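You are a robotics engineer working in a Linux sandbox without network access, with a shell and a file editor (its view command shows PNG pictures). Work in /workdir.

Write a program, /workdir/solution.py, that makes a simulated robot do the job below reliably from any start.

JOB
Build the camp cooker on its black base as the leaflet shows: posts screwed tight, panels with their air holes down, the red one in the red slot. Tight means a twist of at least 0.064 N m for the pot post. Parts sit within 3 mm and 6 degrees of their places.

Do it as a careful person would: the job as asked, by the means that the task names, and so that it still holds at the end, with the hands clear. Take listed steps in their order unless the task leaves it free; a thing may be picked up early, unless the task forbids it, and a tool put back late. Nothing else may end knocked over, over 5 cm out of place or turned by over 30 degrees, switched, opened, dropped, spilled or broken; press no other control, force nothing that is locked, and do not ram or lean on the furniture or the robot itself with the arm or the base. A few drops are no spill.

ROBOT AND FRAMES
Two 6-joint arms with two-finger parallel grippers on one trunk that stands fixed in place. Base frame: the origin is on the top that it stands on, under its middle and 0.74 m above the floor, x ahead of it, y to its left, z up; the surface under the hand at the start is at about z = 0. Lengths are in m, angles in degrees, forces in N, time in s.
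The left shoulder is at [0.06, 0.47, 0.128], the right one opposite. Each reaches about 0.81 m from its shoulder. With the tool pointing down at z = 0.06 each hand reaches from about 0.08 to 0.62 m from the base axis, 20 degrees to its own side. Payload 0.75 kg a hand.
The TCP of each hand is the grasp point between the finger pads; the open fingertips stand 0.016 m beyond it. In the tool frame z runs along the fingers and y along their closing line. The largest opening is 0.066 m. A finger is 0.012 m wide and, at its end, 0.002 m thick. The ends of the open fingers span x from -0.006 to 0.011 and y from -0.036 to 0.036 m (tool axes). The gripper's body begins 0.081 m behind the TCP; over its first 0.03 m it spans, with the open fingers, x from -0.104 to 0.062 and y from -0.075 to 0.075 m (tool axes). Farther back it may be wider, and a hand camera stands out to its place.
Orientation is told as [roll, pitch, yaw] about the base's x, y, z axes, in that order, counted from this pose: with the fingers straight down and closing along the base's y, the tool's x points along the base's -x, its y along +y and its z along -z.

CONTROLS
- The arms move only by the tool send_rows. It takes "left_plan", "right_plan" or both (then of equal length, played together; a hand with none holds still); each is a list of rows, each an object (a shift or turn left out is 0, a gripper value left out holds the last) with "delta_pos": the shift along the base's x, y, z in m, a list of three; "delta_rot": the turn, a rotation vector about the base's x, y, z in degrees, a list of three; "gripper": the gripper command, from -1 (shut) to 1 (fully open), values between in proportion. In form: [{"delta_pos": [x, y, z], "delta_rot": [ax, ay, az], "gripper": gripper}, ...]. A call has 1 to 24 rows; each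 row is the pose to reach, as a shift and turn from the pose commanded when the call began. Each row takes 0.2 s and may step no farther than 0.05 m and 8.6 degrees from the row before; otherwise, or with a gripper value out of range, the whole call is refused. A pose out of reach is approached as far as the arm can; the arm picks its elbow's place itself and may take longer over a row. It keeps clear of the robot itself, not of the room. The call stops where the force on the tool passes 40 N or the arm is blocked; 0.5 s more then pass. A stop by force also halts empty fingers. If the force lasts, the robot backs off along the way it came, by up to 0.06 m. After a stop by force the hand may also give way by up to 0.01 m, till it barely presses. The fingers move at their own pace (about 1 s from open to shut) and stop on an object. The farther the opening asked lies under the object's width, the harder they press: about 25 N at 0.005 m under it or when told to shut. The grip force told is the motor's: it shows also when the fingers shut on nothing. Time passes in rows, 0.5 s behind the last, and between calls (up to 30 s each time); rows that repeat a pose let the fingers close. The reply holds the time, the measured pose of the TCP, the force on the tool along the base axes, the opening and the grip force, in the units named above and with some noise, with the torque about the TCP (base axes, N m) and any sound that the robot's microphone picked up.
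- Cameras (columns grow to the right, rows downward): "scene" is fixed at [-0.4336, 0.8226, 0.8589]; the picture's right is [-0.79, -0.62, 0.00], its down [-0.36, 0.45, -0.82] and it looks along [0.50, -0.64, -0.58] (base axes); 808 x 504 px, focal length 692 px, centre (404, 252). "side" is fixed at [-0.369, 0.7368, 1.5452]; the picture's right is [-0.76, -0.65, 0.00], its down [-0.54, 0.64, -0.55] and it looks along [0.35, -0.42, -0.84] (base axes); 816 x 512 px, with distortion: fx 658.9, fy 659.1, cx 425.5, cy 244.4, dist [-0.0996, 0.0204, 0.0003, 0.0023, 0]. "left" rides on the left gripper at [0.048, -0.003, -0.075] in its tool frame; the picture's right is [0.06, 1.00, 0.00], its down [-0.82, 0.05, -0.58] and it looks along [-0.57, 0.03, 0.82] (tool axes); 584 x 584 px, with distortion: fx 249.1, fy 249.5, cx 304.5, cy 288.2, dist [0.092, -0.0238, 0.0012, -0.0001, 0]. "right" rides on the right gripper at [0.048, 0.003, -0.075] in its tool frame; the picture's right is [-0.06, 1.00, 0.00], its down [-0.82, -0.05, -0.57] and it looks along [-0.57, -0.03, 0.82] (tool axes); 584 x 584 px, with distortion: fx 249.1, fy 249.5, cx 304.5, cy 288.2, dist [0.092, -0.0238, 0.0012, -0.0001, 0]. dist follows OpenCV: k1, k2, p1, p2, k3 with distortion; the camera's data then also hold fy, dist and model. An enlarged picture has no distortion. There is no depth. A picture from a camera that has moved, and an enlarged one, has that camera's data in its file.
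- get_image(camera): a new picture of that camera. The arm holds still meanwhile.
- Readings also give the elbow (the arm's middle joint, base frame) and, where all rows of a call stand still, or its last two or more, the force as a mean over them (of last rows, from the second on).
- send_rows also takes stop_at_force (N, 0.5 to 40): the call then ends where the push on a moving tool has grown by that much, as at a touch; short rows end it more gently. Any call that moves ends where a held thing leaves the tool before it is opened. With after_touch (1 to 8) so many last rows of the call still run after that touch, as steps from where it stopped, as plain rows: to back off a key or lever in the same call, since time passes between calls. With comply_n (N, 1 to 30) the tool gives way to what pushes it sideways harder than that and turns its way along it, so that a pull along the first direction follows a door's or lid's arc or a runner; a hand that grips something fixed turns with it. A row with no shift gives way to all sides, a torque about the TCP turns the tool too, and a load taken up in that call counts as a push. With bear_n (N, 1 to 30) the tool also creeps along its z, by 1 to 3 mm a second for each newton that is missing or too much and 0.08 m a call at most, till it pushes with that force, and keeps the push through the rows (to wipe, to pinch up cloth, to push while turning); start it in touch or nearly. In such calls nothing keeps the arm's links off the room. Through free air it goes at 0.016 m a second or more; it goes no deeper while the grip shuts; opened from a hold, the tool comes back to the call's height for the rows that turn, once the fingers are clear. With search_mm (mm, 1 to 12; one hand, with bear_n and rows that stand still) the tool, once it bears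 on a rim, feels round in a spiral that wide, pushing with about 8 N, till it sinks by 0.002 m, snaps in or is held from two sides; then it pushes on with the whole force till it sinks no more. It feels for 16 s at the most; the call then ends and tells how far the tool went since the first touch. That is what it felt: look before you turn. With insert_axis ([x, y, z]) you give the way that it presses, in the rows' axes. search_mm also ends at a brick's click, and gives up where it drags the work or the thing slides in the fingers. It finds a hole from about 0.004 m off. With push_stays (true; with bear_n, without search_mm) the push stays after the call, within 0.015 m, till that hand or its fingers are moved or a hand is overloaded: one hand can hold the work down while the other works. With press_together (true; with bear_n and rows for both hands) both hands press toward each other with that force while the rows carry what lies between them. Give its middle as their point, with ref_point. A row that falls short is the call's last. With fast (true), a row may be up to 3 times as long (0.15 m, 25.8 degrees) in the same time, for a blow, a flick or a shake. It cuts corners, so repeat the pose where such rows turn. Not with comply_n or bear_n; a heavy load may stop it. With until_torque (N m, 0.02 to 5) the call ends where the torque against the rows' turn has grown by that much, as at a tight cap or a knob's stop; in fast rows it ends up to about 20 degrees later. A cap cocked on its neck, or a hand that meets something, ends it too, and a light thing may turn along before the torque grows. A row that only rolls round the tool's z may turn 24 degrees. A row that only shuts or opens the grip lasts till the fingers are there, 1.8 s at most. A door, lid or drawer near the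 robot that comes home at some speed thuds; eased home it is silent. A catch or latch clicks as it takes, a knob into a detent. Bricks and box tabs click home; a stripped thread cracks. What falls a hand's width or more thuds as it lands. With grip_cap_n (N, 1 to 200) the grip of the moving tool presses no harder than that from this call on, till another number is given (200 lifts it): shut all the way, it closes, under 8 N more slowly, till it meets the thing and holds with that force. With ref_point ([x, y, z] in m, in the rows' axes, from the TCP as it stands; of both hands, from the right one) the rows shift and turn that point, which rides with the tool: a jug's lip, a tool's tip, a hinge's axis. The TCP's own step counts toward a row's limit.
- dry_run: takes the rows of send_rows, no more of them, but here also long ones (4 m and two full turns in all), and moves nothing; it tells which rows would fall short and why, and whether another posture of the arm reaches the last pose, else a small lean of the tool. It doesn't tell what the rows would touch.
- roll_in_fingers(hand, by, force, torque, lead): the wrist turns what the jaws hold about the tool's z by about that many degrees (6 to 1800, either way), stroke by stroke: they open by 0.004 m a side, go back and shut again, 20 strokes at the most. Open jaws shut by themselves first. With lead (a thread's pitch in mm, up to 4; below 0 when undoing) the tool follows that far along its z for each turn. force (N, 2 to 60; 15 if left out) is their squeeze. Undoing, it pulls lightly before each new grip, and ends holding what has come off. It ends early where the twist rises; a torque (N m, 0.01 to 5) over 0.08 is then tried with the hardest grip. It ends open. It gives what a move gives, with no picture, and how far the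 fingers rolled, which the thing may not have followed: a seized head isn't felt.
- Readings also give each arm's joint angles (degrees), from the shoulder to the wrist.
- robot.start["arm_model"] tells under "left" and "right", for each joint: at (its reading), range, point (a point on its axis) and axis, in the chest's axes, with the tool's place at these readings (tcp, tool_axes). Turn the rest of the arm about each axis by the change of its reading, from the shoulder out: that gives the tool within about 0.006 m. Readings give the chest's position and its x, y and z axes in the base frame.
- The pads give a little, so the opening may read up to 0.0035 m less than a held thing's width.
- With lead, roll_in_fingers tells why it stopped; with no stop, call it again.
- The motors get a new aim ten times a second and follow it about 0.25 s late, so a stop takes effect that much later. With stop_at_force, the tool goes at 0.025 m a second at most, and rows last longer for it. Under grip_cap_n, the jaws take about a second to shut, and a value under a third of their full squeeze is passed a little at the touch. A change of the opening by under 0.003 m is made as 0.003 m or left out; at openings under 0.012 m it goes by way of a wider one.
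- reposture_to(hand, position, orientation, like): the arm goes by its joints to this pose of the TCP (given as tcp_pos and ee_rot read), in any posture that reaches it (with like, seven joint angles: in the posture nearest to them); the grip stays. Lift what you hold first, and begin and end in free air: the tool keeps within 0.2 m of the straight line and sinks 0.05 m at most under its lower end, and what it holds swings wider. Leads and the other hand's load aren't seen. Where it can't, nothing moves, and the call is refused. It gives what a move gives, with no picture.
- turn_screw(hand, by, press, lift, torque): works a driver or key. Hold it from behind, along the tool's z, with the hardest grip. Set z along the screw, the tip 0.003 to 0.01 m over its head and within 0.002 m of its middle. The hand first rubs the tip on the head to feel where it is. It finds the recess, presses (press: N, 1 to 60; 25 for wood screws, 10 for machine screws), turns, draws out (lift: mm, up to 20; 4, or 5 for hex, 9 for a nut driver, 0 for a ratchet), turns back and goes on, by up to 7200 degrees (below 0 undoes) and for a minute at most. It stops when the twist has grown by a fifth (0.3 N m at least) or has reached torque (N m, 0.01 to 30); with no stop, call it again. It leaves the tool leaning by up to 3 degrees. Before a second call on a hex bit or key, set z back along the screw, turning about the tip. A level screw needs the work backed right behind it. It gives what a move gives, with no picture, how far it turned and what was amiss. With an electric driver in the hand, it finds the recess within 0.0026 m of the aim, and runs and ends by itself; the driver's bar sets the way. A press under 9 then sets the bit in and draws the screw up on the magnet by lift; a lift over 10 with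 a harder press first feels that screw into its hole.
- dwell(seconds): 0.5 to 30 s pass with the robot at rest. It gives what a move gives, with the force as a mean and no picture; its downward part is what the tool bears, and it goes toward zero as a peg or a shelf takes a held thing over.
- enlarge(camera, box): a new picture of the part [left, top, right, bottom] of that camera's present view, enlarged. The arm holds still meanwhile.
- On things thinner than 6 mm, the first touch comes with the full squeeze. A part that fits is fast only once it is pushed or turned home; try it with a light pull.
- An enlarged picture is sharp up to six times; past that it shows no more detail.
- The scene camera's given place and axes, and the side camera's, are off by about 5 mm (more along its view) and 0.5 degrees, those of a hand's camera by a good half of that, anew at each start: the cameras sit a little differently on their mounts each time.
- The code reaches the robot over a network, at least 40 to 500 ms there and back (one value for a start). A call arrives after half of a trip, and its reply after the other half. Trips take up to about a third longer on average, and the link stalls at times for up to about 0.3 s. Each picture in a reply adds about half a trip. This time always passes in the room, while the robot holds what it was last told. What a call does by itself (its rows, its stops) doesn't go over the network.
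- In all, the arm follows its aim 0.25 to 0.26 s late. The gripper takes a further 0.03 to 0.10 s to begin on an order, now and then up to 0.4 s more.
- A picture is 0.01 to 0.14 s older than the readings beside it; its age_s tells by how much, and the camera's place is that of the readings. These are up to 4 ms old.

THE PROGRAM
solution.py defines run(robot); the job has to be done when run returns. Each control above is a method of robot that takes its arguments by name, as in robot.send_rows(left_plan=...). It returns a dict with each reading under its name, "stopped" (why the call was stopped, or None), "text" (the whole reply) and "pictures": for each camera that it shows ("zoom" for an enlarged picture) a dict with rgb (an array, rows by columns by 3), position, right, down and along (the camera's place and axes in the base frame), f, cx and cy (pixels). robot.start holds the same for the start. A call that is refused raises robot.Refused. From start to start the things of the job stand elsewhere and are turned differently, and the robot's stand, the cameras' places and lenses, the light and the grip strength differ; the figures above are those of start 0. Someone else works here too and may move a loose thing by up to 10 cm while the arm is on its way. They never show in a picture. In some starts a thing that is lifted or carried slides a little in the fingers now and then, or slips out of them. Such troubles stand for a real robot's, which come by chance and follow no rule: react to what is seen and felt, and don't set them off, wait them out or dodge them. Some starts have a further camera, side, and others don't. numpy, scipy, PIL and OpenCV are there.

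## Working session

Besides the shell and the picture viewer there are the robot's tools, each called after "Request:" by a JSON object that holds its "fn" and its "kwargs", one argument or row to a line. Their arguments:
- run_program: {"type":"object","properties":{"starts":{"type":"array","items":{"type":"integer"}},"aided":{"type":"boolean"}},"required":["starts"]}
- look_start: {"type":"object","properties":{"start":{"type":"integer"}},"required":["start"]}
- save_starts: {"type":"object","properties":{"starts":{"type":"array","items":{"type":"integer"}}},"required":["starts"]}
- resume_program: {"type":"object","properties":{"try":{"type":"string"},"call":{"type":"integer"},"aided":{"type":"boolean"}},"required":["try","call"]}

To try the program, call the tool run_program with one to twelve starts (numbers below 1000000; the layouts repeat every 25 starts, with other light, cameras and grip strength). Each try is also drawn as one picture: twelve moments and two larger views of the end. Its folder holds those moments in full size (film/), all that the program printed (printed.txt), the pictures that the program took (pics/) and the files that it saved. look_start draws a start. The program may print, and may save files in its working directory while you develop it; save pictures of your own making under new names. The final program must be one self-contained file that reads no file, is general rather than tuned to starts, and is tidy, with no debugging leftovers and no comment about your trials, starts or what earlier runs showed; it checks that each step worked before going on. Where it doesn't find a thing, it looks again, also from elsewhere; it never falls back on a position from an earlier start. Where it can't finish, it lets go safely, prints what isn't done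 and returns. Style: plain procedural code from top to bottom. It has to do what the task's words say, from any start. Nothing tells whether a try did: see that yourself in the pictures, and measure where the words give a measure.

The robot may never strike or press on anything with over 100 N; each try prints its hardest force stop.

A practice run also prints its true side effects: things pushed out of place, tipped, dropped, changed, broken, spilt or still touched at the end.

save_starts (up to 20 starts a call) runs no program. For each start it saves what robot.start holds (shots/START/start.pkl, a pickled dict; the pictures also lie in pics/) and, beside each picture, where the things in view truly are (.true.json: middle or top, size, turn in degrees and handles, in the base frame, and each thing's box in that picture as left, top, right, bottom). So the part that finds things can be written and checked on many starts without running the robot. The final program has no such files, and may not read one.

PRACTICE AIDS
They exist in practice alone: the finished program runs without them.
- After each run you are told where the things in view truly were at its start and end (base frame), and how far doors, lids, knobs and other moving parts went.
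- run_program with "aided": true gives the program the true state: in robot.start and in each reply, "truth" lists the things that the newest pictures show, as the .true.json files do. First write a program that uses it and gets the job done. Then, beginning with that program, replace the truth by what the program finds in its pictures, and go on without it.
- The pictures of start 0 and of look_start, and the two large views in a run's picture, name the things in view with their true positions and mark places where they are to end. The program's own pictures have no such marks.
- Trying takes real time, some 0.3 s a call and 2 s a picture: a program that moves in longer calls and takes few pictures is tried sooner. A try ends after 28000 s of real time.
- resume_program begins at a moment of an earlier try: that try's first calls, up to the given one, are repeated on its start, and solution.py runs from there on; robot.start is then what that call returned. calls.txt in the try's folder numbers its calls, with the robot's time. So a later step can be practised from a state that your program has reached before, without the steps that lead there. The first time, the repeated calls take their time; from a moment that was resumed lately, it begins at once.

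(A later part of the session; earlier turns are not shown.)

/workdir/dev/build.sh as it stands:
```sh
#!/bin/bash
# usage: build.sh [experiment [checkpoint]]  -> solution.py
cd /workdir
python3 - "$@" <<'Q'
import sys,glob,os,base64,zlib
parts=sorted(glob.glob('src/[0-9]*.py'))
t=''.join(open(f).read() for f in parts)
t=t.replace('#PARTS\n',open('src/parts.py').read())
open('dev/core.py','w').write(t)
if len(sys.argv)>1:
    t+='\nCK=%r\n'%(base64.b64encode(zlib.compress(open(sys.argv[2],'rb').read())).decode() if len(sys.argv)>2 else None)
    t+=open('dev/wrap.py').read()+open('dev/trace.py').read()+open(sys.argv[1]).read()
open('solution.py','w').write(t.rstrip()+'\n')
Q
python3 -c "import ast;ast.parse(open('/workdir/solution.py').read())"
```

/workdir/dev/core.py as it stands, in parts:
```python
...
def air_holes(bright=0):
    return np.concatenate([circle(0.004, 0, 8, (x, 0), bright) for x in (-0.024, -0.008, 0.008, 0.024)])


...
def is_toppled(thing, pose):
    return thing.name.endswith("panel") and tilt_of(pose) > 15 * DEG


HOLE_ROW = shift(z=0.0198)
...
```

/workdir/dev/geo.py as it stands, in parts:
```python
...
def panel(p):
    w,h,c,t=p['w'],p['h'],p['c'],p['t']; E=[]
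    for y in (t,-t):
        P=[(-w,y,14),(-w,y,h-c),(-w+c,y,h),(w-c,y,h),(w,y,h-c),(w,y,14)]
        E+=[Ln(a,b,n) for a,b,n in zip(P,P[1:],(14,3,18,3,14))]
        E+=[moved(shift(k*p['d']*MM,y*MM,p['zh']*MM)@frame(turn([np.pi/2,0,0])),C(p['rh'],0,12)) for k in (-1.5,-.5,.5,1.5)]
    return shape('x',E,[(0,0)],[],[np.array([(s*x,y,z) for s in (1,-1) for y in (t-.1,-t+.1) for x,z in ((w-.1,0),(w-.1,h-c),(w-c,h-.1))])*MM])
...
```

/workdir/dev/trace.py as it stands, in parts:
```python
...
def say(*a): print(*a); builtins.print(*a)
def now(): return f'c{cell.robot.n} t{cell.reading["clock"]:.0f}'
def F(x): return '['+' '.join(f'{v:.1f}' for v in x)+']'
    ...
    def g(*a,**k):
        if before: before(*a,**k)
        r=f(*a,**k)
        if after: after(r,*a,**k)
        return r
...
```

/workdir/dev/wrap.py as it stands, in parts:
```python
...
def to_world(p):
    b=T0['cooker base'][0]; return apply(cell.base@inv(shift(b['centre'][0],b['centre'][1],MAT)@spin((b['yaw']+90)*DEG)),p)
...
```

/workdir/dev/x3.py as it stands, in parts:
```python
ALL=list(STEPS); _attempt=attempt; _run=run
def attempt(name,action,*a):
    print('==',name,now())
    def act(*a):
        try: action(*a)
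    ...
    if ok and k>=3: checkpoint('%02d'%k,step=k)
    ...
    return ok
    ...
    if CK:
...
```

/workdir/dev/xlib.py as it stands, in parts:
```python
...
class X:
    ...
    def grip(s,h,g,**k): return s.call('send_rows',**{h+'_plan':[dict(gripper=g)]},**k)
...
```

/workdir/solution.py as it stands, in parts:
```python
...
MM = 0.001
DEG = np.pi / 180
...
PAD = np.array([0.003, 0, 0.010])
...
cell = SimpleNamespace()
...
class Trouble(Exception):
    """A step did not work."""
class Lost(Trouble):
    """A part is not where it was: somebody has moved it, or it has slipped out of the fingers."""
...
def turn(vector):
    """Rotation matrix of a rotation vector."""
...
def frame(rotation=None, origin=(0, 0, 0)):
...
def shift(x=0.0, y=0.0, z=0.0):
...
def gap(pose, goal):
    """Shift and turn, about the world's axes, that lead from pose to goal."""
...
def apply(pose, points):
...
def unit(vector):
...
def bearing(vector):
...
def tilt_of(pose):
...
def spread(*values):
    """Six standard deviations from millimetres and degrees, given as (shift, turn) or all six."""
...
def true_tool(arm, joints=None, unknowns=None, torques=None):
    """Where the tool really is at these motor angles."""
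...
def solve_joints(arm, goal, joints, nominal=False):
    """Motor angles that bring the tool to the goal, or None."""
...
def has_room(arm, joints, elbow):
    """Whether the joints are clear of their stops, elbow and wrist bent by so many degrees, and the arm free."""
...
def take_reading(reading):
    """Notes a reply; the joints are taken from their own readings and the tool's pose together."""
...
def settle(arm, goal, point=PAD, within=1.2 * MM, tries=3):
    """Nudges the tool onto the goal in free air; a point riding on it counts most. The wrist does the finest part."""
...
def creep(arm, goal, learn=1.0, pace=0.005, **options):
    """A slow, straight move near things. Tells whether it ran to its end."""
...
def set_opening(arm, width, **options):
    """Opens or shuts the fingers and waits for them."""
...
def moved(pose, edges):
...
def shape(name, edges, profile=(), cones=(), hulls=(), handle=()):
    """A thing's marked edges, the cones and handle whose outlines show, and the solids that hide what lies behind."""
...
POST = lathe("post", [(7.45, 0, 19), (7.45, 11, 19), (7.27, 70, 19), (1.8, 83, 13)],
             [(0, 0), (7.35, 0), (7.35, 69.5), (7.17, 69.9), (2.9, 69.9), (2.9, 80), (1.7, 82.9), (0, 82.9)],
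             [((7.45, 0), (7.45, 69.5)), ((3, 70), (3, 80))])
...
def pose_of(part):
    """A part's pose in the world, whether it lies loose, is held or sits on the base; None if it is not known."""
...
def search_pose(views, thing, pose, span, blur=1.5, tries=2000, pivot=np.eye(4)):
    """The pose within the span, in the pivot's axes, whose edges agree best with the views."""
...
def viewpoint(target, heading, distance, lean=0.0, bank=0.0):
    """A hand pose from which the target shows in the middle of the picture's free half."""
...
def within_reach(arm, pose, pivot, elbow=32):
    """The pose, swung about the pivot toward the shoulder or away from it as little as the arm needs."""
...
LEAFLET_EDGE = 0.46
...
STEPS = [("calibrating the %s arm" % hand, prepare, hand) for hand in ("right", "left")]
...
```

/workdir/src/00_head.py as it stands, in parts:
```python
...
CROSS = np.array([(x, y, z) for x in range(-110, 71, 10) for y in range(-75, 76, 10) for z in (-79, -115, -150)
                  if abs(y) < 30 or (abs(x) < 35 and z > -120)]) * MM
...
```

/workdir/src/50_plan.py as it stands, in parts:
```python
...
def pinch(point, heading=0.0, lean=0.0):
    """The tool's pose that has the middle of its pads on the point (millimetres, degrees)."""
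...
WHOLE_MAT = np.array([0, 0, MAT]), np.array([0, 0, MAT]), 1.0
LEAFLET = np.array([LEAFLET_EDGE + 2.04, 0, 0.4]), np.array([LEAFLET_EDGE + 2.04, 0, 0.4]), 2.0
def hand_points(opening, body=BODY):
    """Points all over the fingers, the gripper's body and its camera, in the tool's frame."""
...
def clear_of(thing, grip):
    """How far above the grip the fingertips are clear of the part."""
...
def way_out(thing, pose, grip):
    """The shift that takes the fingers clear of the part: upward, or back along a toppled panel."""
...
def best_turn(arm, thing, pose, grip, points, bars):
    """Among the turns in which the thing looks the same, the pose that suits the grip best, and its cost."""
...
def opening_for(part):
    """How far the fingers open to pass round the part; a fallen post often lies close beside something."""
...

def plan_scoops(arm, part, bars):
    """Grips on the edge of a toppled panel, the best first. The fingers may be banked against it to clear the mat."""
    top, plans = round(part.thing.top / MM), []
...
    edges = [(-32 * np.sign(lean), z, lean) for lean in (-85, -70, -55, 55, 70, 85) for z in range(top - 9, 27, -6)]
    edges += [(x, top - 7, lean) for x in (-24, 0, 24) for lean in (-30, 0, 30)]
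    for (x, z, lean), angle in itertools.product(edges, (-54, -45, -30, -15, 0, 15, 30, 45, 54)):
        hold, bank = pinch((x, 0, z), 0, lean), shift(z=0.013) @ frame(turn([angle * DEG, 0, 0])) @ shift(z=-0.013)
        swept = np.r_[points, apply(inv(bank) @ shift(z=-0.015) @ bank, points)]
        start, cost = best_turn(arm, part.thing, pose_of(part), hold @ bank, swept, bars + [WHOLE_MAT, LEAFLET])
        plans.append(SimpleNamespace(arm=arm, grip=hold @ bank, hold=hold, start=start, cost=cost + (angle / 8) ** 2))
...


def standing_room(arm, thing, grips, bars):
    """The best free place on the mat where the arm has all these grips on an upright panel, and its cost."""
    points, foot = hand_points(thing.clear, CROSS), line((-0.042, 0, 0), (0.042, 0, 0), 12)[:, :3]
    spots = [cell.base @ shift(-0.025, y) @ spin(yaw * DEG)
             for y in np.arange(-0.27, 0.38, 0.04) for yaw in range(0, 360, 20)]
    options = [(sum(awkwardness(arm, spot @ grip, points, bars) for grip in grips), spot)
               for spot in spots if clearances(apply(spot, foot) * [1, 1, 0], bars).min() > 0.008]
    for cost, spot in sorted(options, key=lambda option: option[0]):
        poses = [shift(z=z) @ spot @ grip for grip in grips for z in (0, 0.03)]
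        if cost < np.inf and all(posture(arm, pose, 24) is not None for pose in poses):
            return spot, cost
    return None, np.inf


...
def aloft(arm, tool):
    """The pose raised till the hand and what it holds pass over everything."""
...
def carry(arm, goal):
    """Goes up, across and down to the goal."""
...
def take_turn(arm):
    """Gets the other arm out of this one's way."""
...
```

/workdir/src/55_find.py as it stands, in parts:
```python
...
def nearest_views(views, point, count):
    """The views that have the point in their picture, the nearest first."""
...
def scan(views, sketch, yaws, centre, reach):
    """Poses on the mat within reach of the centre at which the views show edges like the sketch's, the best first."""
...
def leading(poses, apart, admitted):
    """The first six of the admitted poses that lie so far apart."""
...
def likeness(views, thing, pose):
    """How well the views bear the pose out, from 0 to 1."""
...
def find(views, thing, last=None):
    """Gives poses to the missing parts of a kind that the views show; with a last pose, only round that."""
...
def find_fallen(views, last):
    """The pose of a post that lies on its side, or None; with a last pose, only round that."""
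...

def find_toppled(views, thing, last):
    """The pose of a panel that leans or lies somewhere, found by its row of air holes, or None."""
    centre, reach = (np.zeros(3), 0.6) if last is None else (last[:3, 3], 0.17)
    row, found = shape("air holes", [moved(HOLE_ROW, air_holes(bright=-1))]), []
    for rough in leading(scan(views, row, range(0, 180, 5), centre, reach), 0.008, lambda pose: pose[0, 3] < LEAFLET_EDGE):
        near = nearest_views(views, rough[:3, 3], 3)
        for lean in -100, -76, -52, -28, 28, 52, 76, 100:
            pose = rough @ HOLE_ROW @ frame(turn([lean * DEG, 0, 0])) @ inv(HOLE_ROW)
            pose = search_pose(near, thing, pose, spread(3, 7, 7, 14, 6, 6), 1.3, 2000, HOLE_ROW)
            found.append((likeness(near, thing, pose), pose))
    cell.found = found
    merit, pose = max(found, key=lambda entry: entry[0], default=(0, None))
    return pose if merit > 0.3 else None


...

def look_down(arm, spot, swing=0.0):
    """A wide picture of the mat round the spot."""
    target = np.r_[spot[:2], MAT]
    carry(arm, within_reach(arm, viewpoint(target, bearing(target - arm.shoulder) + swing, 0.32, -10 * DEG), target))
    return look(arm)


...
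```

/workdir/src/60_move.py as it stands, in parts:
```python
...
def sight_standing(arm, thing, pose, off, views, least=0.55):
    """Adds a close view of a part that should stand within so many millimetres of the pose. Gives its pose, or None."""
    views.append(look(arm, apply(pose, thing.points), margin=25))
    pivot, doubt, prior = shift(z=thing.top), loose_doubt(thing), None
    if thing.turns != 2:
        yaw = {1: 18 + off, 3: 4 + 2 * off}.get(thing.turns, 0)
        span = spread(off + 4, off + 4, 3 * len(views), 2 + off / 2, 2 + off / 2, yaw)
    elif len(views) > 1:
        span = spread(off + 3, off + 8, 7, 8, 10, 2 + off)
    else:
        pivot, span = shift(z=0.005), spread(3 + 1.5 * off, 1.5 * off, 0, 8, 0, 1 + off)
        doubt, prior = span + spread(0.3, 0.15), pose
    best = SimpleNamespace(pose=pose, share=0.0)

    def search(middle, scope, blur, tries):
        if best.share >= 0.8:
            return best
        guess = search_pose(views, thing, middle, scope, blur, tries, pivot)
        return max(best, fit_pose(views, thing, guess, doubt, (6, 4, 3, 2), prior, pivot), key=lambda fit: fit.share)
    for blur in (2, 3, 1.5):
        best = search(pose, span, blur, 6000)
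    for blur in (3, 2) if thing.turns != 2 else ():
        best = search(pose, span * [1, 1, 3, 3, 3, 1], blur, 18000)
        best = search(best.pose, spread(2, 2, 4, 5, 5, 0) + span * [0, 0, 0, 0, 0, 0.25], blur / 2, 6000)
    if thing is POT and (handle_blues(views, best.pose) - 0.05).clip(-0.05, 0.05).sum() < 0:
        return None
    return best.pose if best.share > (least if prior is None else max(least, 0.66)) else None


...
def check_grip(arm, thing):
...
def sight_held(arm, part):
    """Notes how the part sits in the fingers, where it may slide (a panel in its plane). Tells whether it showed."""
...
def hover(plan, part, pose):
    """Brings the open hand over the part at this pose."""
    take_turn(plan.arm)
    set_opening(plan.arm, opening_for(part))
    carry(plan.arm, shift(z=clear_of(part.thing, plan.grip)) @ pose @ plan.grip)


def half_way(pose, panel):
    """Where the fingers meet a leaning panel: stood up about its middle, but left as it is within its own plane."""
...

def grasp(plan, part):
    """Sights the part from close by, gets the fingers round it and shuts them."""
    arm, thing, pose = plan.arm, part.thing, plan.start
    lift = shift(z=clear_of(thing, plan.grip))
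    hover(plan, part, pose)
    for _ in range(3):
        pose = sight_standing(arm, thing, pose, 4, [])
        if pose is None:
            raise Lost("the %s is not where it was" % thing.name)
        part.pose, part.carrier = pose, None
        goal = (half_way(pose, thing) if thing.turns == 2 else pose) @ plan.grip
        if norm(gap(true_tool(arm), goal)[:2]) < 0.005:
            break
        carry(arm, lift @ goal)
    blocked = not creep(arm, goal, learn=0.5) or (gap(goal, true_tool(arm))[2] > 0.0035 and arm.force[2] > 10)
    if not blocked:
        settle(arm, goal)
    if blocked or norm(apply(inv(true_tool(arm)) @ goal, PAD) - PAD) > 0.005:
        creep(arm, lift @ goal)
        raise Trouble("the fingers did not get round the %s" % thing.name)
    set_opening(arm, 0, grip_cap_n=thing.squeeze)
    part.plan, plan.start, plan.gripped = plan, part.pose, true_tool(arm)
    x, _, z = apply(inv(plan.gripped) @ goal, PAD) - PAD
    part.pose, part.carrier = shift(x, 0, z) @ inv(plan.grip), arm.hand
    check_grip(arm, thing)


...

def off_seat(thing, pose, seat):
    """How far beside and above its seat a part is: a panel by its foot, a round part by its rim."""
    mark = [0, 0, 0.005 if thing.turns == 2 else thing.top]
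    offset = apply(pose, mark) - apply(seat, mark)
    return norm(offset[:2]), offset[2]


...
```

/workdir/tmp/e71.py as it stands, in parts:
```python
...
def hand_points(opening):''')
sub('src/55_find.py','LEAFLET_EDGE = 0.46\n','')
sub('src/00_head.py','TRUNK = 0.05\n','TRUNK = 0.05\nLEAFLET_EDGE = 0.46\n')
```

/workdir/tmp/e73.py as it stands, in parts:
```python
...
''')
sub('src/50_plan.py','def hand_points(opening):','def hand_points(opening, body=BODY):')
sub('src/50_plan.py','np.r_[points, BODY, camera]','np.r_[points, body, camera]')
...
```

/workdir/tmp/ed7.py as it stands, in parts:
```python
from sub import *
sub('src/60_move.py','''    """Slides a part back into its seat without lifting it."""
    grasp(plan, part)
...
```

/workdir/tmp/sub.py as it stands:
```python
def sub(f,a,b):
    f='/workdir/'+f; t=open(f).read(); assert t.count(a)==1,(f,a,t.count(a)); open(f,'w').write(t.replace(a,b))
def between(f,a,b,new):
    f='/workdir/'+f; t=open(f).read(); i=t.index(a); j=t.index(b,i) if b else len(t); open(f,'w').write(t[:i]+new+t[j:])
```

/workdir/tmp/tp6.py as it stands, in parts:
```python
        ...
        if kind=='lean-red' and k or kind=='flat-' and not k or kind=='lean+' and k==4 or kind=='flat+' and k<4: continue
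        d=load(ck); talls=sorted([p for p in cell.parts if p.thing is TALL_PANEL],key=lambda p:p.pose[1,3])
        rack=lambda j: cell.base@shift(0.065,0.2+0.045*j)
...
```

```bash
cd /workdir/tmp && cat > e74.py <<'E'
from sub import *
between('src/50_plan.py','def plan_scoops','def standing_room','''def plan_scoops(arm, part, bars):
    """Grips on the edge of a toppled panel, the best first. The flatter it lies, the more the hand may be banked."""
    top, plans = round(part.thing.top / MM), []
    points = np.concatenate([hand_points(share * opening_for(part), CROSS) for share in (1, 0.6, 0.2)])
    holds = [pinch((-32 * np.sign(lean), 0, z), 0, lean)
             for lean in (-62, -50, 50, 60, 70, 78) for z in range(top - 9, 27, -6)]
    holds += [pinch((x, 0, top - 7), 0, lean) for x in (-24, 0, 24) for lean in (-30, 0, 30)]
    angles = [a for a in np.radians([-54, -45, -30, -15, 0, 15, 30, 45, 54]) if abs(a) < 0.7 * tilt_of(pose_of(part))]
    for hold, angle in itertools.product(holds, angles):
        bank = shift(z=0.013) @ frame(turn([angle, 0, 0])) @ shift(z=-0.013)
        swept = np.r_[points, apply(inv(bank) @ shift(z=-0.015) @ bank, points)]
        start, cost = best_turn(arm, part.thing, pose_of(part), hold @ bank, swept, bars + [WHOLE_MAT, LEAFLET])
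        plans.append(SimpleNamespace(arm=arm, grip=hold @ bank, hold=hold, start=start, cost=cost + 50 * angle ** 2))
    return sorted((plan for plan in plans if plan.cost < 130), key=lambda plan: plan.cost)


''')
# ---- finding
between('src/55_find.py','def find_toppled','def look_down','''def face_panel(arm, thing, pose):
    """Brings the camera close before the upper face of a toppled panel."""
    target, normal = apply(pose, [0, 0, thing.top / 2]), pose[:3, 1] * np.sign(pose[2, 1])
    heading = bearing(0.8 * unit(target * [1, 1, 0]) - normal)
    carry(arm, aloft(arm, within_reach(arm, viewpoint(target, heading, 0.19, 30 * DEG), target)))


def find_toppled(views, thing, last):
    """The pose of a panel that leans or lies somewhere, or None: its air holes give it away, a close look decides."""
    centre, reach = (np.zeros(3), 0.6) if last is None else (last[:3, 3], 0.17)
    row, found = shape("air holes", [moved(HOLE_ROW, air_holes(bright=-1))]), []
    poses = scan(views, row, range(0, 180, 5), centre, reach)
    for rough in leading(poses, 0.008, lambda pose: pose[0, 3] < LEAFLET_EDGE):
        near = nearest_views(views, rough[:3, 3], 3)
        for lean in -100, -76, -52, -28, 28, 52, 76, 100:
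            pose = rough @ HOLE_ROW @ frame(turn([lean * DEG, 0, 0])) @ inv(HOLE_ROW)
            pose = search_pose(near, thing, pose, spread(3, 7, 7, 14, 6, 6), 1.3, 2000, HOLE_ROW)
            found.append((likeness(near, thing, pose), pose, near[0].arm))
    for _, pose, arm in sorted((entry for entry in found if entry[0] > 0.25), key=lambda entry: -entry[0])[:4]:
        take_turn(arm)
        face_panel(arm, thing, pose)
        pose = sight_standing(arm, thing, pose, 6, [], 0.6)
        if pose is not None and is_toppled(thing, pose):
            return pose
    return None


def find_again(views, part, last=None):
    """Looks for one part in new views; a post or a panel may have fallen over."""
    if part.thing is POST:
        part.pose = find_fallen(views, last)
    elif part.thing.turns == 2:
        part.pose = find_toppled(views, part.thing, last)
    find(views, part.thing, last)


''')
# ---- moving
sub('src/60_move.py','''    elif len(views) > 1:
''','''    elif is_toppled(thing, pose):
        pivot, span = HOLE_ROW, spread(off + 2, 1.5 * off)
    elif len(views) > 1:
''')
sub('src/60_move.py','''    carry(plan.arm, shift(z=clear_of(part.thing, plan.grip)) @ pose @ plan.grip)''','''    carry(plan.arm, way_out(part.thing, pose, plan.grip) @ pose @ plan.grip)''')
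between('src/60_move.py','def grasp','def off_seat','''def shut_on(plan, part, goal):
    """Shuts the fingers on the part that they are round; the goal is where they ought to be."""
    set_opening(plan.arm, 0, grip_cap_n=part.thing.squeeze)
    part.plan, plan.start, plan.gripped = plan, part.pose, true_tool(plan.arm)
    x, _, z = apply(inv(plan.gripped) @ goal, PAD) - PAD
    part.pose, part.carrier = shift(x, 0, z) @ inv(plan.grip), plan.arm.hand
    if not is_toppled(part.thing, plan.start):
        check_grip(plan.arm, part.thing)


def grasp(plan, part):
    """Sights the part from close by, gets the fingers round it and shuts them."""
    arm, thing, pose = plan.arm, part.thing, plan.start
    lift = way_out(thing, pose, plan.grip)
    hover(plan, part, pose)
    for _ in range(3):
        pose = sight_standing(arm, thing, pose, 4, [])
        if pose is None:
            raise Lost("the %s is not where it was" % thing.name)
        part.pose, part.carrier = pose, None
        goal = (half_way(pose, thing) if thing.turns == 2 and not is_toppled(thing, plan.start) else pose) @ plan.grip
        if norm(gap(true_tool(arm), lift @ goal)[:2]) < 0.005:
            break
        carry(arm, lift @ goal)
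    blocked = not creep(arm, goal, learn=0.5) or (gap(goal, true_tool(arm))[2] > 0.0035 and arm.force[2] > 10)
    if not blocked:
        settle(arm, goal)
    if blocked or norm(apply(inv(true_tool(arm)) @ goal, PAD) - PAD) > 0.005:
        creep(arm, lift @ goal)
        raise Trouble("the fingers did not get round the %s" % thing.name)
    shut_on(plan, part, goal)


def stand_up(plan, part):
    """Scoops a toppled panel up, stands it on the mat and moves the open fingers along it to take it by its top."""
    arm, thing, scoop = plan.arm, part.thing, plan.scoop
    cell.snags.append(scoop.start @ scoop.grip)
    grasp(scoop, part)
    creep(arm, shift(z=0.07) @ scoop.gripped, pace=0.008)
    part.pose = inv(scoop.hold)
    check_grip(arm, thing)
    carry(arm, shift(z=0.025) @ plan.start @ scoop.hold)
    check_grip(arm, thing)
    creep(arm, shift(z=-0.002) @ plan.start @ scoop.hold, learn=0)
    set_opening(arm, 0.014)
    part.pose, part.carrier = plan.start, None
    edge, top = scoop.hold @ shift(*PAD), plan.grip @ shift(*PAD)
    for move, swing in np.linspace(0, gap(edge, top), 5)[1:].reshape(-1, 2, 3):
        creep(arm, plan.start @ frame(turn(swing) @ edge[:3, :3], edge[:3, 3] + move) @ shift(*-PAD), learn=0.5)
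    pose = sight_standing(arm, thing, plan.start, 4, [])
    goal = half_way(plan.start if pose is None else pose, thing) @ plan.grip
    settle(arm, goal)
    shut_on(plan, part, goal)


def take(plan, part):
    """Grips the part and lifts it clear; a panel leaves its rack behind."""
    racked = part.thing.turns == 2 and part.plan is None
    if is_toppled(part.thing, pose_of(part)):
        stand_up(plan, part)
    else:
        grasp(plan, part)
        cell.pegs += [(*apply(plan.start, [(-0.037, 0, 0.012), (0.037, 0, 0.012)]), 0.0055)] * racked
    creep(plan.arm, shift(z=0.03) @ plan.gripped, pace=0.008)
    sight_held(plan.arm, part)


''')
E
python3 e74.py && cd .. && cat > dev/x9.py <<'E'
_take=take; DROPPED=[]
def desc(g): return '(%.0f %.0f lean %.0f)'%(*apply(g,PAD)[[0,2]]*1e3,np.degrees(np.arctan2(g[0,2],-g[2,2])))
def loose(): return [(t['centre'],t['yaw'],t['tilt']) for t in cell.robot.truth or [] if 'panel' in t['name'] and t['tilt']>9]
def take(plan,part):
    if hasattr(plan,'scoop'):
        s=plan.scoop; say('   scoop',plan.arm.hand,'%.0f'%s.cost,desc(s.hold),'bank %.0f'%np.degrees(np.arcsin(s.grip[1,2])),'spot',F(plan.start[:2,3]*1e3),round(bearing(plan.start[:3,0])/DEG),now())
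    _take(plan,part)
    if hasattr(plan,'scoop'): say('   RESCUED',now())
    if part.thing.turns==2 and not any(p is part for p in DROPPED):
        DROPPED.append(part); arm=plan.arm
        rng=np.random.default_rng(int(abs(cell.base[0,3])*1e7)+len(DROPPED))
        for _ in range(50):
            y=rng.uniform(2,9)*rng.choice([-1,1]); a=rng.uniform(1,6)*rng.choice([-1,1]); T=true_tool(arm); c=apply(pose_of(part),[0,0,0])
            goal=shift(rng.uniform(-4,4)*MM,y*MM)@shift(*c)@frame(turn([a*DEG,0,0]))@shift(*-c)@T
            if has_room(arm,solve_joints(arm,goal,arm.joints),16): break
        creep(arm,goal); set_opening(arm,0.04); take_reading(cell.robot.dwell(seconds=2)); set_opening(arm,0)
        say('DROP',len(DROPPED),now(),'y %.0f a %.0f'%(y,a),'open',arm.opening)
        raise Lost('dropped')
_lf=look_for
def look_for(part,last=None):
    try: _lf(part,last)
    finally:
        say('   truth',loose(),'v',DEV.nview)
        if part.pose is not None and loose():
            c=apply(part.pose,[0,0,part.thing.top/2]); say('   error',F(min((c-to_world(t[0]) for t in loose()),key=norm)*1e3))
def body(robot):
    STEPS[:]=ALL[:6]+ALL[14:20]
    _run(robot)
_att=attempt; FAILS=[]
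def attempt(name,action,*a):
    ok=_att(name,action,*a)
    if not ok and 'panel' in name:
        FAILS.append(name)
        if FAILS.count(name)>1: raise RuntimeError('given up')
    return ok
E
cat dev/x3.py | head -3; dev/build.sh && sed -i 's/d=load(ck); talls/cell.pegs=[]; d=load(ck); talls/' tmp/tp6.py && python3 tmp/tp6.py 041_start304/ck_14.pkl; dev/build.sh dev/x9.py; grep -c "def run" solution.py; tail -5 dev/trace.py | cut -c1-100
```

```text
ALL=list(STEPS); _attempt=attempt; _run=run
def attempt(name,action,*a):
    print('==',name,now())
0 lean+ None 0s 54
0 lean-red right cost 25.8 scoop 22.5 (32 76 lean -62) bank 15 axis [ 0.85  0.17 -0.5 ] room [14.21 19.15 19.32] q [ 78.  61.  38. -63.  64. -46.] spot -270.0 120 (0 77 lean 0) 1s
1 lean+ left cost 24.2 scoop 21.0 (-32 28 lean 50) bank 15 axis [ 0.74 -0.12 -0.66] room [ 2.19  9.24 12.25] q [  50.    3.  143. -104.   29.  168.] spot 170.0 -20 (0 77 lean 20) 2s
1 flat- left cost 77.8 scoop 74.3 (32 70 lean -62) bank 45 axis [ 0.61  0.37 -0.71] room [0.03 1.56 8.39] q [  65.   27.  104.  -52.   65. -142.] spot 250.0 -120 (0 77 lean 20) 7s
2 lean+ left cost 30.3 scoop 27.7 (0 78 lean 0) bank 15 axis [ 0.   -0.31 -0.95] room [ 2.79  7.23 29.98] q [ 13.   6. 113.  19.  59.   6.] spot 290.0 -40 (0 77 lean 20) 2s
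2 flat- left cost 61.3 scoop 58.1 (-32 64 lean 78) bank -45 axis [ 0.68  0.18 -0.71] room [1.56 6.4  6.89] q [ 61.  16. 123. -66.  49.  37.] spot 130.0 -20 (0 77 lean 20) 4s
3 lean+ left cost 29.1 scoop 25.6 (-24 78 lean 0) bank 15 axis [ 0.   -0.31 -0.95] room [ 2.83 50.55 57.11] q [  6.   1. 119.  19.  60.  -2.] spot 290.0 -40 (0 77 lean 0) 2s
3 flat- left cost 62.2 scoop 58.1 (-32 64 lean 78) bank -45 axis [ 0.68  0.18 -0.71] room [1.56 6.4  6.89] q [ 57.  11. 131. -71.  45.  40.] spot 130.0 -20 (0 77 lean 0) 3s
4 flat- left cost 61.9 scoop 58.5 (-32 64 lean 78) bank -45 axis [ 0.68  0.18 -0.71] room [1.56 6.4  6.89] q [ 51.   6. 139. -78.  41.  42.] spot 130.0 -20 (0 77 lean 0) 3s
4 flat+ left cost 94.3 scoop 91.0 (-32 28 lean 50) bank 54 axis [ 0.48 -0.46 -0.75] room [-2.1   5.09 50.09] q [ -7.  -1. 148.  81.  31. -22.] spot 170.0 -20 (0 77 lean 0) 2s
[[-175.0, 175.0], [-104.0, 70.0], [2.0, 178.0], [-175.0, 175.0], [-105.0, 126.0], [-175.0, 175.0]]
1
        t=min(T,key=lambda t:norm(apply(inv(B),t['centre'])[:2]-seat[:2,3])); print('   TRUTH',name.

_wrap('plan_wedge',lambda r,part,seat: print(f' plan_wedge {now()} {r.arm.hand} cost {r.cost:.1f} pa
_wrap('stands_firm',lambda r,part,seat,w: print(f'   firm {r} {now()} lean %.1f yaw %.2f'%(apply(inv
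_wrap('recover',before=lambda plan,part: say(f' RECOVER {part.thing.name} {now()} {__import__("sys")
```

```bash
cd /workdir/tmp && cat > e75.py <<'E'
from sub import *
sub('src/50_plan.py','''    holds += [pinch((x, 0, top - 7), 0, lean) for x in (-24, 0, 24) for lean in (-30, 0, 30)]
''','')
sub('src/50_plan.py','Grips on the edge of a toppled','Grips on the side of a toppled')
E
python3 e75.py; cd ..; cat dev/x3.py dev/x9.py > tmp/x9 && mv tmp/x9 dev/x9.py; dev/build.sh dev/x9.py
```

```text
(no output)
```

Request:
{"fn": "run_program", "kwargs": {
  "starts": [100,104],
  "aided": true
}}

```text
start 100: the program ran to its end; ended at 1065 s after 560 calls; force stops 0; side effects: none; picture: runs/060_start100/film.png
truly, at the start (base frame, m): priming pan middle [0.163, -0.089, 0.013], turned 28.0 degrees; red can stove middle [0.43, -0.22, 0.032], turned -90.0 degrees; copper filler cover middle [0.34, -0.22, 0.018], turned -90.0 degrees; pot ring middle [0.222, -0.367, 0.02], turned 100.0 degrees; blue brew pot middle [0.41, -0.36, 0.044], turned -90.0 degrees; blue brew lid middle [0.194, 0.307, 0.024], turned -151.0 degrees; low windscreen panel middle [0.4, 0.1, 0.032], turned 0.0 degrees; tall windscreen panel middle [0.4, 0.147, 0.052], turned 0.0 degrees; tall windscreen panel middle [0.4, 0.192, 0.052], turned 0.0 degrees; tall windscreen panel middle [0.4, 0.237, 0.052], turned 0.0 degrees; tall windscreen panel middle [0.4, 0.282, 0.052], turned 0.0 degrees; tall windscreen panel middle [0.4, 0.327, 0.052], turned 0.0 degrees; pot post middle [0.265, 0.095, 0.051], turned -90.0 degrees; pot post middle [0.265, 0.15, 0.051], turned -90.0 degrees; pot post middle [0.265, 0.205, 0.051], turned -90.0 degrees; cooker base middle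 [0.335, -0.055, 0.02], turned -90.0 degrees
truly, at the end (base frame, m): priming pan middle [0.162, -0.089, 0.013], turned 28.0 degrees; red can stove middle [0.43, -0.22, 0.032], turned -90.0 degrees; copper filler cover middle [0.34, -0.22, 0.018], turned -90.0 degrees; pot ring middle [0.222, -0.367, 0.02], turned 100.0 degrees; blue brew pot middle [0.41, -0.36, 0.044], turned -90.0 degrees; blue brew lid middle [0.194, 0.307, 0.024], turned -151.0 degrees; low windscreen panel middle [0.401, 0.122, 0.022], turned 1.0 degrees; tall windscreen panel middle [0.373, -0.123, 0.062], turned 30.0 degrees; tall windscreen panel middle [0.296, -0.123, 0.062], turned -29.0 degrees; tall windscreen panel middle [0.413, -0.056, 0.062], turned -90.0 degrees; tall windscreen panel middle [0.375, 0.012, 0.062], turned 150.0 degrees; tall windscreen panel middle [0.297, 0.013, 0.062], turned 30.0 degrees; pot post middle [0.311, -0.096, 0.065], turned -106.0 degrees; pot post middle [0.382, -0.055, 0.065], turned -60.0 degrees; pot post middle [0.312, -0.014, 0.065], turned -105.0 degrees; cooker base middle [0.335, -0.055, 0.02], turned -90.0 degrees
DROP 1 c142 t274 y -5 a -2 open 0.0
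 RECOVER tall panel c142 t274 Lost('dropped') open 0.0
DROP 2 c229 t414 y 6 a -1 open 0.0
 RECOVER tall panel c229 t414 Lost('dropped') open 0.0
 look_for tall panel c236 t430 [401.5 200.5 39.1]
   found [403.4 199.1 12.1] tilt 31
   truth [([0.403, 0.219, 0.046], 0.0, 31)] v 84
   error [-0.2 0.8 2.1]
   scoop left 21 (-32 28 lean 60) bank 15 spot [310.3 116.7] -40 c245 t463
   RESCUED c264 t507
DROP 3 c309 t579 y 7 a 6 open 0.0
 RECOVER tall panel c309 t579 Lost('dropped') open 0.0
 look_for tall panel c316 t594 [401.5 244.7 39.6]
   found [394.4 264.0 17.6] tilt 89
   truth [([0.394, 0.219, 0.022], 3.0, 90)] v 105
   error [1.5 1.3 -3.7]
   scoop left 96 (-32 46 lean 70) bank -54 spot [310.6 156.5] -20 c326 t627
   RESCUED c346 t679
DROP 4 c396 t755 y -4 a 1 open 0.0
 RECOVER tall panel c396 t755 Lost('dropped') open 0.0
DROP 5 c456 t854 y -2 a -3 open 0.0
 RECOVER tall panel c456 t854 Lost('dropped') open 0.0
 look_for tall panel c463 t869 [400.6 329.0 37.5]
   found [400.6 317.8 9.0] tilt 0
   truth [] v 149
DROP 6 c535 t1004 y 3 a -4 open 0.0
 RECOVER red panel c535 t1004 Lost('dropped') open 0.0
 look_for red panel c543 t1021 [401.9 105.7 36.2]
   found [400.4 103.1 23.4] tilt 90
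   truth [([0.401, 0.122, 0.022], 1.0, 90)] v 172
   error [-1.0 2.1 1.2]
FAILED red panel c556 t1054 Trouble('no hand can bring the red panel to its seat')
FAILED red panel c560 t1065 Trouble('no hand can bring the red panel to its seat')
Traceback (most recent call last):
  File "solution.py", line 2049, in dev_run
    try: body(Proxy(robot))
         ~~~~^^^^^^^^^^^^^^
  File "solution.py", line 2160, in body
    _run(robot)
    ~~~~^^^^^^^
  File "solution.py", line 1990, in run
    if attempt(*steps[0]):
       ~~~~~~~^^^^^^^^^^^
  File "solution.py", line 2166, in attempt
    if FAILS.count(name)>1: raise RuntimeError('given up')
                            ^^^^^^^^^^^^^^^^^^^^^^^^^^^^^^
RuntimeError: given up

start 104: the program ran to its end; ended at 472 s after 205 calls; force stops 0; side effects: none; picture: runs/060_start104/film.png
truly, at the start (base frame, m): priming pan middle [0.192, -0.039, 0.017], turned -103.0 degrees; red can stove middle [0.43, -0.17, 0.032], turned -90.0 degrees; copper filler cover middle [0.351, -0.196, 0.018], turned 154.0 degrees; pot ring middle [0.215, -0.344, 0.02], turned 143.0 degrees; blue brew pot middle [0.41, -0.31, 0.044], turned -90.0 degrees; blue brew lid middle [0.227, 0.338, 0.024], turned -76.0 degrees; low windscreen panel middle [0.4, 0.15, 0.032], turned 0.0 degrees; tall windscreen panel middle [0.4, 0.197, 0.052], turned 0.0 degrees; tall windscreen panel middle [0.4, 0.242, 0.052], turned 0.0 degrees; tall windscreen panel middle [0.4, 0.287, 0.052], turned 0.0 degrees; tall windscreen panel middle [0.4, 0.332, 0.052], turned 0.0 degrees; tall windscreen panel middle [0.4, 0.377, 0.052], turned 0.0 degrees; pot post middle [0.265, 0.145, 0.051], turned -90.0 degrees; pot post middle [0.265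, 0.2, 0.051], turned -90.0 degrees; pot post middle [0.265, 0.255, 0.051], turned -90.0 degrees; cooker base middle [0.335, -0.005, 0.02], turned -90.0 degrees
truly, at the end (base frame, m): priming pan middle [0.192, -0.039, 0.017], turned -103.0 degrees; red can stove middle [0.43, -0.17, 0.032], turned -90.0 degrees; copper filler cover middle [0.351, -0.196, 0.018], turned 154.0 degrees; pot ring middle [0.215, -0.344, 0.02], turned 143.0 degrees; blue brew pot middle [0.41, -0.31, 0.044], turned -90.0 degrees; blue brew lid middle [0.227, 0.338, 0.024], turned -76.0 degrees; low windscreen panel middle [0.4, 0.148, 0.031], turned 0.0 degrees; tall windscreen panel middle [0.31, 0.153, 0.01], turned -17.0 degrees; tall windscreen panel middle [0.4, 0.244, 0.051], turned 0.0 degrees; tall windscreen panel middle [0.4, 0.289, 0.051], turned 0.0 degrees; tall windscreen panel middle [0.4, 0.334, 0.051], turned 0.0 degrees; tall windscreen panel middle [0.4, 0.379, 0.051], turned 0.0 degrees; pot post middle [0.312, -0.046, 0.065], turned -73.0 degrees; pot post middle [0.368, 0.007, 0.061], turned -70.0 degrees; pot post middle [0.312, 0.036, 0.065], turned -105.0 degrees; cooker base middle [0.335, -0.005, 0.02], turned -90.0 degrees
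DROP 1 c144 t282 y -6 a 5 open 0.0
 RECOVER tall panel c144 t282 Lost('dropped') open 0.0
 RECOVER tall panel c163 t325 Lost('a part slipped out of the left hand') open 0.0
 look_for tall panel c171 t347 [393.4 203.1 124.3]
   found [327.3 192.4 11.5] tilt 88
   truth [([0.323, 0.147, 0.016], -11.0, 90)] v 66
   error [1.3 -0.5 -3.3]
   scoop left 61 (-32 52 lean 70) bank 45 spot [304.4 129.3] -20 c180 t373
 RECOVER tall panel c189 t413 Trouble('the left hand cannot reach [0.34 0.13 0.1 ]') open 13.3
 look_for tall panel c192 t418 [321.8 192.2 14.0]
   found [318.7 197.1 6.2] tilt 88
   truth [([0.31, 0.153, 0.01], -17.0, 90)] v 71
   error [1.3 -0.6 -2.7]
FAILED tall panel at -60 degrees c201 t449 Trouble('no hand can bring the tall panel to its seat')
FAILED tall panel at -60 degrees c205 t472 Trouble('no hand can bring the tall panel to its seat')
Traceback (most recent call last):
  File "solution.py", line 2049, in dev_run
    try: body(Proxy(robot))
         ~~~~^^^^^^^^^^^^^^
  File "solution.py", line 2160, in body
    _run(robot)
    ~~~~^^^^^^^
  File "solution.py", line 1990, in run
    if attempt(*steps[0]):
       ~~~~~~~^^^^^^^^^^^
  File "solution.py", line 2166, in attempt
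    if FAILS.count(name)>1: raise RuntimeError('given up')
                            ^^^^^^^^^^^^^^^^^^^^^^^^^^^^^^
RuntimeError: given up
```

```bash
cd /workdir && n=$(grep -n "look_for tall" runs/060_start104/trace.txt | head -1 | cut -d: -f1); sed -n "$((n-14)),$((n+42))p" runs/060_start104/trace.txt | cut -c1-170; echo; n=$(grep -n "scoop left 96" runs/060_start100/trace.txt | head -1 | cut -d: -f1); sed -n "$((n-6)),$((n+45))p" runs/060_start100/trace.txt | cut -c1-170
```

```text
   creep  c161 t323 off [-0.8 0.7 -1.3 -0.0 -0.1 -0.0] z 125.4 F [-0.4 0.3 -2.3]
      fit147 c162 v[60] tall panel share 0.95 n 91 at [393.61 202.68  38.34] tilt 0.3 d [-0.94 -0.09  0.45 -0.11  0.44  0.  ]
      fit148 c162 v[60] tall panel share 0.95 n 91 at [393.61 202.69  38.35] tilt 0.3 d [-0.94 -0.08  0.46 -0.1   0.44 -0.  ]
 put c162 t323 [-78.0 0.0 10.0]
   [163 send_rows] stopped in row 5 (left hand): the held thing left the tool; the commanded pose is now the measured one []
a part slipped out of the left hand
 RECOVER tall panel c163 t325 Lost('a part slipped out of the left hand') open 0.0
   grip   c164 t327 16 -> 15.9 0.1N
      fit149 c168 v[61] tall panel share 0.39 n 32 at [392.59 195.27   9.82] tilt 2.3 d [-2.43 -3.75  0.42  4.15  0.16  1.14]
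      fit150 c168 v[61] tall panel share 0.35 n 29 at [392.54 197.1    9.62] tilt 0.9 d [-2.48 -1.91  0.22  5.48  0.22  1.86]
      fit151 c168 v[61] tall panel share 0.48 n 40 at [391.9  193.75   9.99] tilt 3.4 d [-3.12 -5.27  0.59  3.07  0.02 -0.04]
      fit152 c171 v[61, 62] tall panel share 0.27 n 47 at [380.89 205.9   12.93] tilt 12.1 d [-1.34  0.12  1.32  0.05  1.05  0.14]
      fit153 c171 v[61, 62] tall panel share 0.23 n 40 at [380.21 200.57  15.74] tilt 14.1 d [-1.85 -1.18  0.47 -0.72  1.24 -0.01]
      fit154 c171 v[61, 62] tall panel share 0.22 n 39 at [380.62 200.69  15.3 ] tilt 14.0 d [-3.7  -0.73 -0.02 -0.47  2.48 -0.27]
 look_for tall panel c171 t347 [393.4 203.1 124.3]
   grip   c172 t350 66 -> 65.9 0.1N
      fit155 c180 v[66] tall panel share 0.64 n 63 at [327.29 192.37  11.48] tilt 88.0 d [ 0.75  0.4  -0.63  0.82 -0.95 -0.16]
      fit156 c180 v[66] tall panel share 0.68 n 67 at [327.29 192.39  11.5 ] tilt 88.1 d [ 1.05  0.08 -1.51 -1.09 -1.17 -0.83]
      fit157 c180 v[66] tall panel share 0.65 n 64 at [327.32 192.39  11.46] tilt 88.1 d [ 0.42  0.13  0.03  0.24 -0.49 -0.24]
   found [327.3 192.4 11.5] tilt 88
   truth [([0.323, 0.147, 0.016], -11.0, 90)] v 66
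   error [1.3 -0.5 -3.3]
   scoop left 61 (-32 52 lean 70) bank 45 spot [304.4 129.3] -20 c180 t373
 take tall panel c180 t373 left cost 62.2 at [304.4 129.3 9.2] grip [0.0 0.0 77.0] lean 0
   grip   c181 t395 22 -> 21.8 0.0N
      fit158 c184 v[67] tall panel share 0.81 n 46 at [321.76 192.16  13.98] tilt 89.9 d [ 0.89 -0.28  0.83  0.62 -0.24 -0.34]
   creep  c185 t409 off [5.1 -5.8 9.6 -1.7 -0.6 0.1] z 38.4 F [4.4 -5.1 5.3]
   settle c188 t412 off [-2.0 1.4 1.2 1.0 0.2 -0.1] z 29.7 F [-2.7 1.7 12.8]
   grip   c189 t413 0 -> 13.3 32.9N
the left hand cannot reach [0.34 0.13 0.1 ]
 RECOVER tall panel c189 t413 Trouble('the left hand cannot reach [0.34 0.13 0.1 ]') open 13.3
   creep  c190 t414 off [-1.0 1.4 -0.8 0.4 0.6 0.3] z 27.4 F [-0.9 -0.3 10.9]
   grip   c191 t416 29 -> 26.6 0.1N
 look_for tall panel c192 t418 [321.8 192.2 14.0]
   grip   c193 t420 66 -> 65.9 0.1N
      fit159 c201 v[71] tall panel share 0.65 n 64 at [318.95 197.23   5.99] tilt 88.6 d [-1.01 -1.22 -0.38 -2.74  4.03 -0.3 ]
      fit160 c201 v[71] tall panel share 0.66 n 65 at [318.66 197.11   6.23] tilt 88.3 d [ 0.79  0.03 -2.1  -0.87 -1.24 -0.18]
      fit161 c201 v[71] tall panel share 0.65 n 64 at [318.74 197.02   6.15] tilt 88.1 d [ 0.32  0.21 -0.27  1.11 -0.13  0.15]
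   found [318.7 197.1 6.2] tilt 88
   truth [([0.31, 0.153, 0.01], -17.0, 90)] v 71
   error [1.3 -0.6 -2.7]
FAILED tall panel at -60 degrees c201 t449 Trouble('no hand can bring the tall panel to its seat')
Traceback (most recent call last):
  File "solution.py", line 2121, in act
    try: action(*a)
         ~~~~~~^^^^
  File "solution.py", line 1902, in fit_part
    seat_part(next_part(thing), seat)
    ~~~~~~~~~^^^^^^^^^^^^^^^^^^^^^^^^
  File "solution.py", line 1883, in seat_part
    plan = next_leg(part, aim_at(part, seat, host), direct)
  File "solution.py", line 1820, in next_leg
    raise Trouble("no hand can bring the %s to its seat" % part.thing.name)
<run_path>.Trouble: no hand can bring the tall panel to its seat
tall panel at -60 degrees: no hand can bring the tall panel to its seat
== letting go c201 t449
   grip   c202 t469 66 -> 65.9 0.0N

      fit222 c326 v[105] tall panel share 0.66 n 65 at [394.43 264.03  17.55] tilt 89.3 d [ 0.6  -0.26 -1.42 -1.88 -0.59 -0.83]
      fit223 c326 v[105] tall panel share 0.65 n 64 at [394.45 264.03  17.51] tilt 89.3 d [-0.1  -0.36  0.13 -0.58  0.3  -0.11]
      fit224 c326 v[105] tall panel share 0.66 n 65 at [394.4  263.99  17.59] tilt 89.3 d [ 1.49  0.83 -1.52  0.9  -1.59 -0.66]
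   found [394.4 264.0 17.6] tilt 89
   truth [([0.394, 0.219, 0.022], 3.0, 90)] v 105
   error [1.5 1.3 -3.7]
   scoop left 96 (-32 46 lean 70) bank -54 spot [310.6 156.5] -20 c326 t627
 take tall panel c326 t627 left cost 98.7 at [310.6 156.5 8.7] grip [0.0 0.0 77.0] lean 30
   grip   c327 t638 22 -> 21.8 0.0N
      fit225 c330 v[106] tall panel share 0.83 n 53 at [395.61 261.65  20.39] tilt 90.0 d [-0.37  0.06  0.34  0.12  0.22 -0.08]
   creep  c331 t649 off [-1.1 -0.4 -0.3 0.1 0.0 -0.1] z 30.0 F [-1.9 2.1 1.9]
   settle c331 t649 off [-1.1 -0.4 -0.3 0.1 0.0 -0.1] z 30.0 F [-1.9 2.1 1.9]
   grip   c332 t650 0 -> 16.6 24.2N
   creep  c333 t654 off [1.2 2.8 -1.7 -0.2 0.2 0.2] z 99.7 F [-0.7 1.0 -2.5]
   creep  c336 t664 off [3.0 -3.6 5.8 -0.7 -1.3 -0.4] z 64.6 F [-2.9 1.3 10.0]
   grip   c337 t666 14 -> 14.1 0.0N
   creep  c338 t668 off [1.3 -1.3 1.3 -0.2 -0.4 -0.5] z 71.3 F [-0.6 0.4 -1.8]
   creep  c339 t670 off [1.4 0.3 0.9 -0.1 -0.2 -0.4] z 79.9 F [-0.5 -0.7 -3.0]
   creep  c340 t672 off [1.4 0.7 0.4 -0.4 0.0 -0.5] z 87.9 F [-0.4 0.1 -2.9]
   creep  c341 t674 off [-2.0 -0.7 -0.1 -0.3 0.1 -0.2] z 95.8 F [-1.7 2.2 -0.3]
      fit226 c342 v[107] tall panel share 0.60 n 45 at [307.4  161.27   8.72] tilt 6.5 d [-3.18  4.72 -0.02  6.12 -2.24 -7.98]
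      fit227 c342 v[107] tall panel share 0.49 n 39 at [317.78 159.76   8.88] tilt 7.4 d [ 7.2   3.22  0.14  6.94 -2.53 -4.71]
      fit228 c342 v[107] tall panel share 0.56 n 44 at [317.39 158.78   8.89] tilt 7.4 d [ 6.81  2.24  0.16  6.96 -2.55 -6.34]
   settle c343 t676 off [-0.3 -0.5 0.2 -0.2 0.2 -0.1] z 96.1 F [-0.9 2.6 -0.2]
   grip   c344 t677 0 -> 1.0 23.9N
   creep  c345 t679 off [0.0 0.6 -1.8 0.0 0.0 -0.1] z 124.5 F [-0.9 0.6 -2.1]
      fit229 c346 v[108] tall panel share 0.40 n 35 at [310.9  156.75  37.23] tilt 0.2 d [ 0.29 -0.54  0.18 -0.39 -0.1   0.28]
      fit230 c346 v[108] tall panel share 0.84 n 72 at [316.32 155.23  38.  ] tilt 0.1 d [ 5.72 -2.06  0.94 -0.05 -0.15  0.08]
      fit231 c346 v[108] tall panel share 0.71 n 61 at [315.87 155.38  37.67] tilt 0.3 d [ 5.27 -1.91  0.61  0.05  0.24  0.13]
      fit232 c346 v[108] tall panel share 0.91 n 78 at [317.63 154.93  37.53] tilt 0.5 d [ 7.02 -2.35  0.47 -0.1  -0.52  0.06]
   RESCUED c346 t679
 put c346 t679 [78.0 0.0 10.0]
      fit233 c349 v[109] base share 0.92 n 205 at [334.78 -53.16   8.89] tilt 0.0 d [-0.21  0.37  0.16  0.04  0.01 -0.02]
      fit234 c349 v[109] base share 0.92 n 205 at [334.78 -53.16   8.9 ] tilt 0.0 d [0.05 0.02 0.13 0.04 0.   0.19]
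      fit235 c350 v[110] tall panel share 0.95 n 82 at [409.32 -54.11  47.33] tilt 0.3 d [ 0.22  0.01  0.03  0.   -0.07  0.04]
      fit236 c350 v[110] tall panel share 0.95 n 82 at [409.32 -54.11  47.33] tilt 0.3 d [ 0.22  0.02  0.03  0.   -0.07  0.04]
   creep  c351 t690 off [0.2 -1.5 3.0 -0.5 -0.2 0.1] z 126.1 F [2.7 -4.8 -0.1]
   settle c352 t691 off [0.4 0.5 -2.1 0.1 -0.1 0.5] z 121.0 F [0.3 -1.1 -0.4]
   creep  c353 t692 off [2.1 -1.1 7.7 -0.5 -0.5 0.3] z 118.7 F [0.3 -1.0 0.9]
   off_seat beside 3.3 above 12.7 tilt 0.7
      fit237 c354 v[111] tall panel share 0.97 n 76 at [415.82 -53.98  31.73] tilt 0.6 d [ 0.09  1.19  0.42  0.32 -0.02  0.09]
   off_seat beside 3.0 above 12.8 tilt 0.6
   creep  c355 t694 off [1.8 -0.3 4.1 -0.1 -0.4 0.1] z 129.7 F [0.5 -0.5 -1.8]
      fit238 c356 v[112] base share 0.92 n 198 at [335.18 -53.57   8.93] tilt 0.1 d [ 0.4  -0.41  0.03 -0.02 -0.07  0.02]
      fit239 c356 v[112] base share 0.92 n 198 at [335.18 -53.58   8.92] tilt 0.1 d [ 0.14  0.13  0.32 -0.02 -0.07 -0.03]
      fit240 c357 v[113] tall panel share 0.86 n 74 at [415.23 -54.21  43.04] tilt 0.5 d [ 0.1  -0.15 -0.05 -0.04 -0.03  0.06]
      fit241 c357 v[113] tall panel share 0.87 n 75 at [415.18 -53.72  43.2 ] tilt 0.5 d [ 0.06  0.35  0.11  0.1  -0.01  0.08]
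      fit242 c357 v[113] tall panel share 0.87 n 75 at [415.18 -53.65  43.23] tilt 0.5 d [ 0.05  0.42  0.14  0.12 -0.01  0.08]
   creep  c358 t696 off [-0.2 -0.5 4.6 -0.4 -0.1 -0.3] z 127.2 F [0.8 -1.2 0.9]
   settle c359 t698 off [-0.1 -0.9 1.4 -0.3 0.0 -0.1] z 124.0 F [-1.0 2.3 -0.6]
   creep  c360 t699 off [-0.1 -0.9 2.6 -0.3 -0.1 0.1] z 113.2 F [0.8 0.0 -0.5]
   off_seat beside 1.3 above 7.6 tilt 0.3
```

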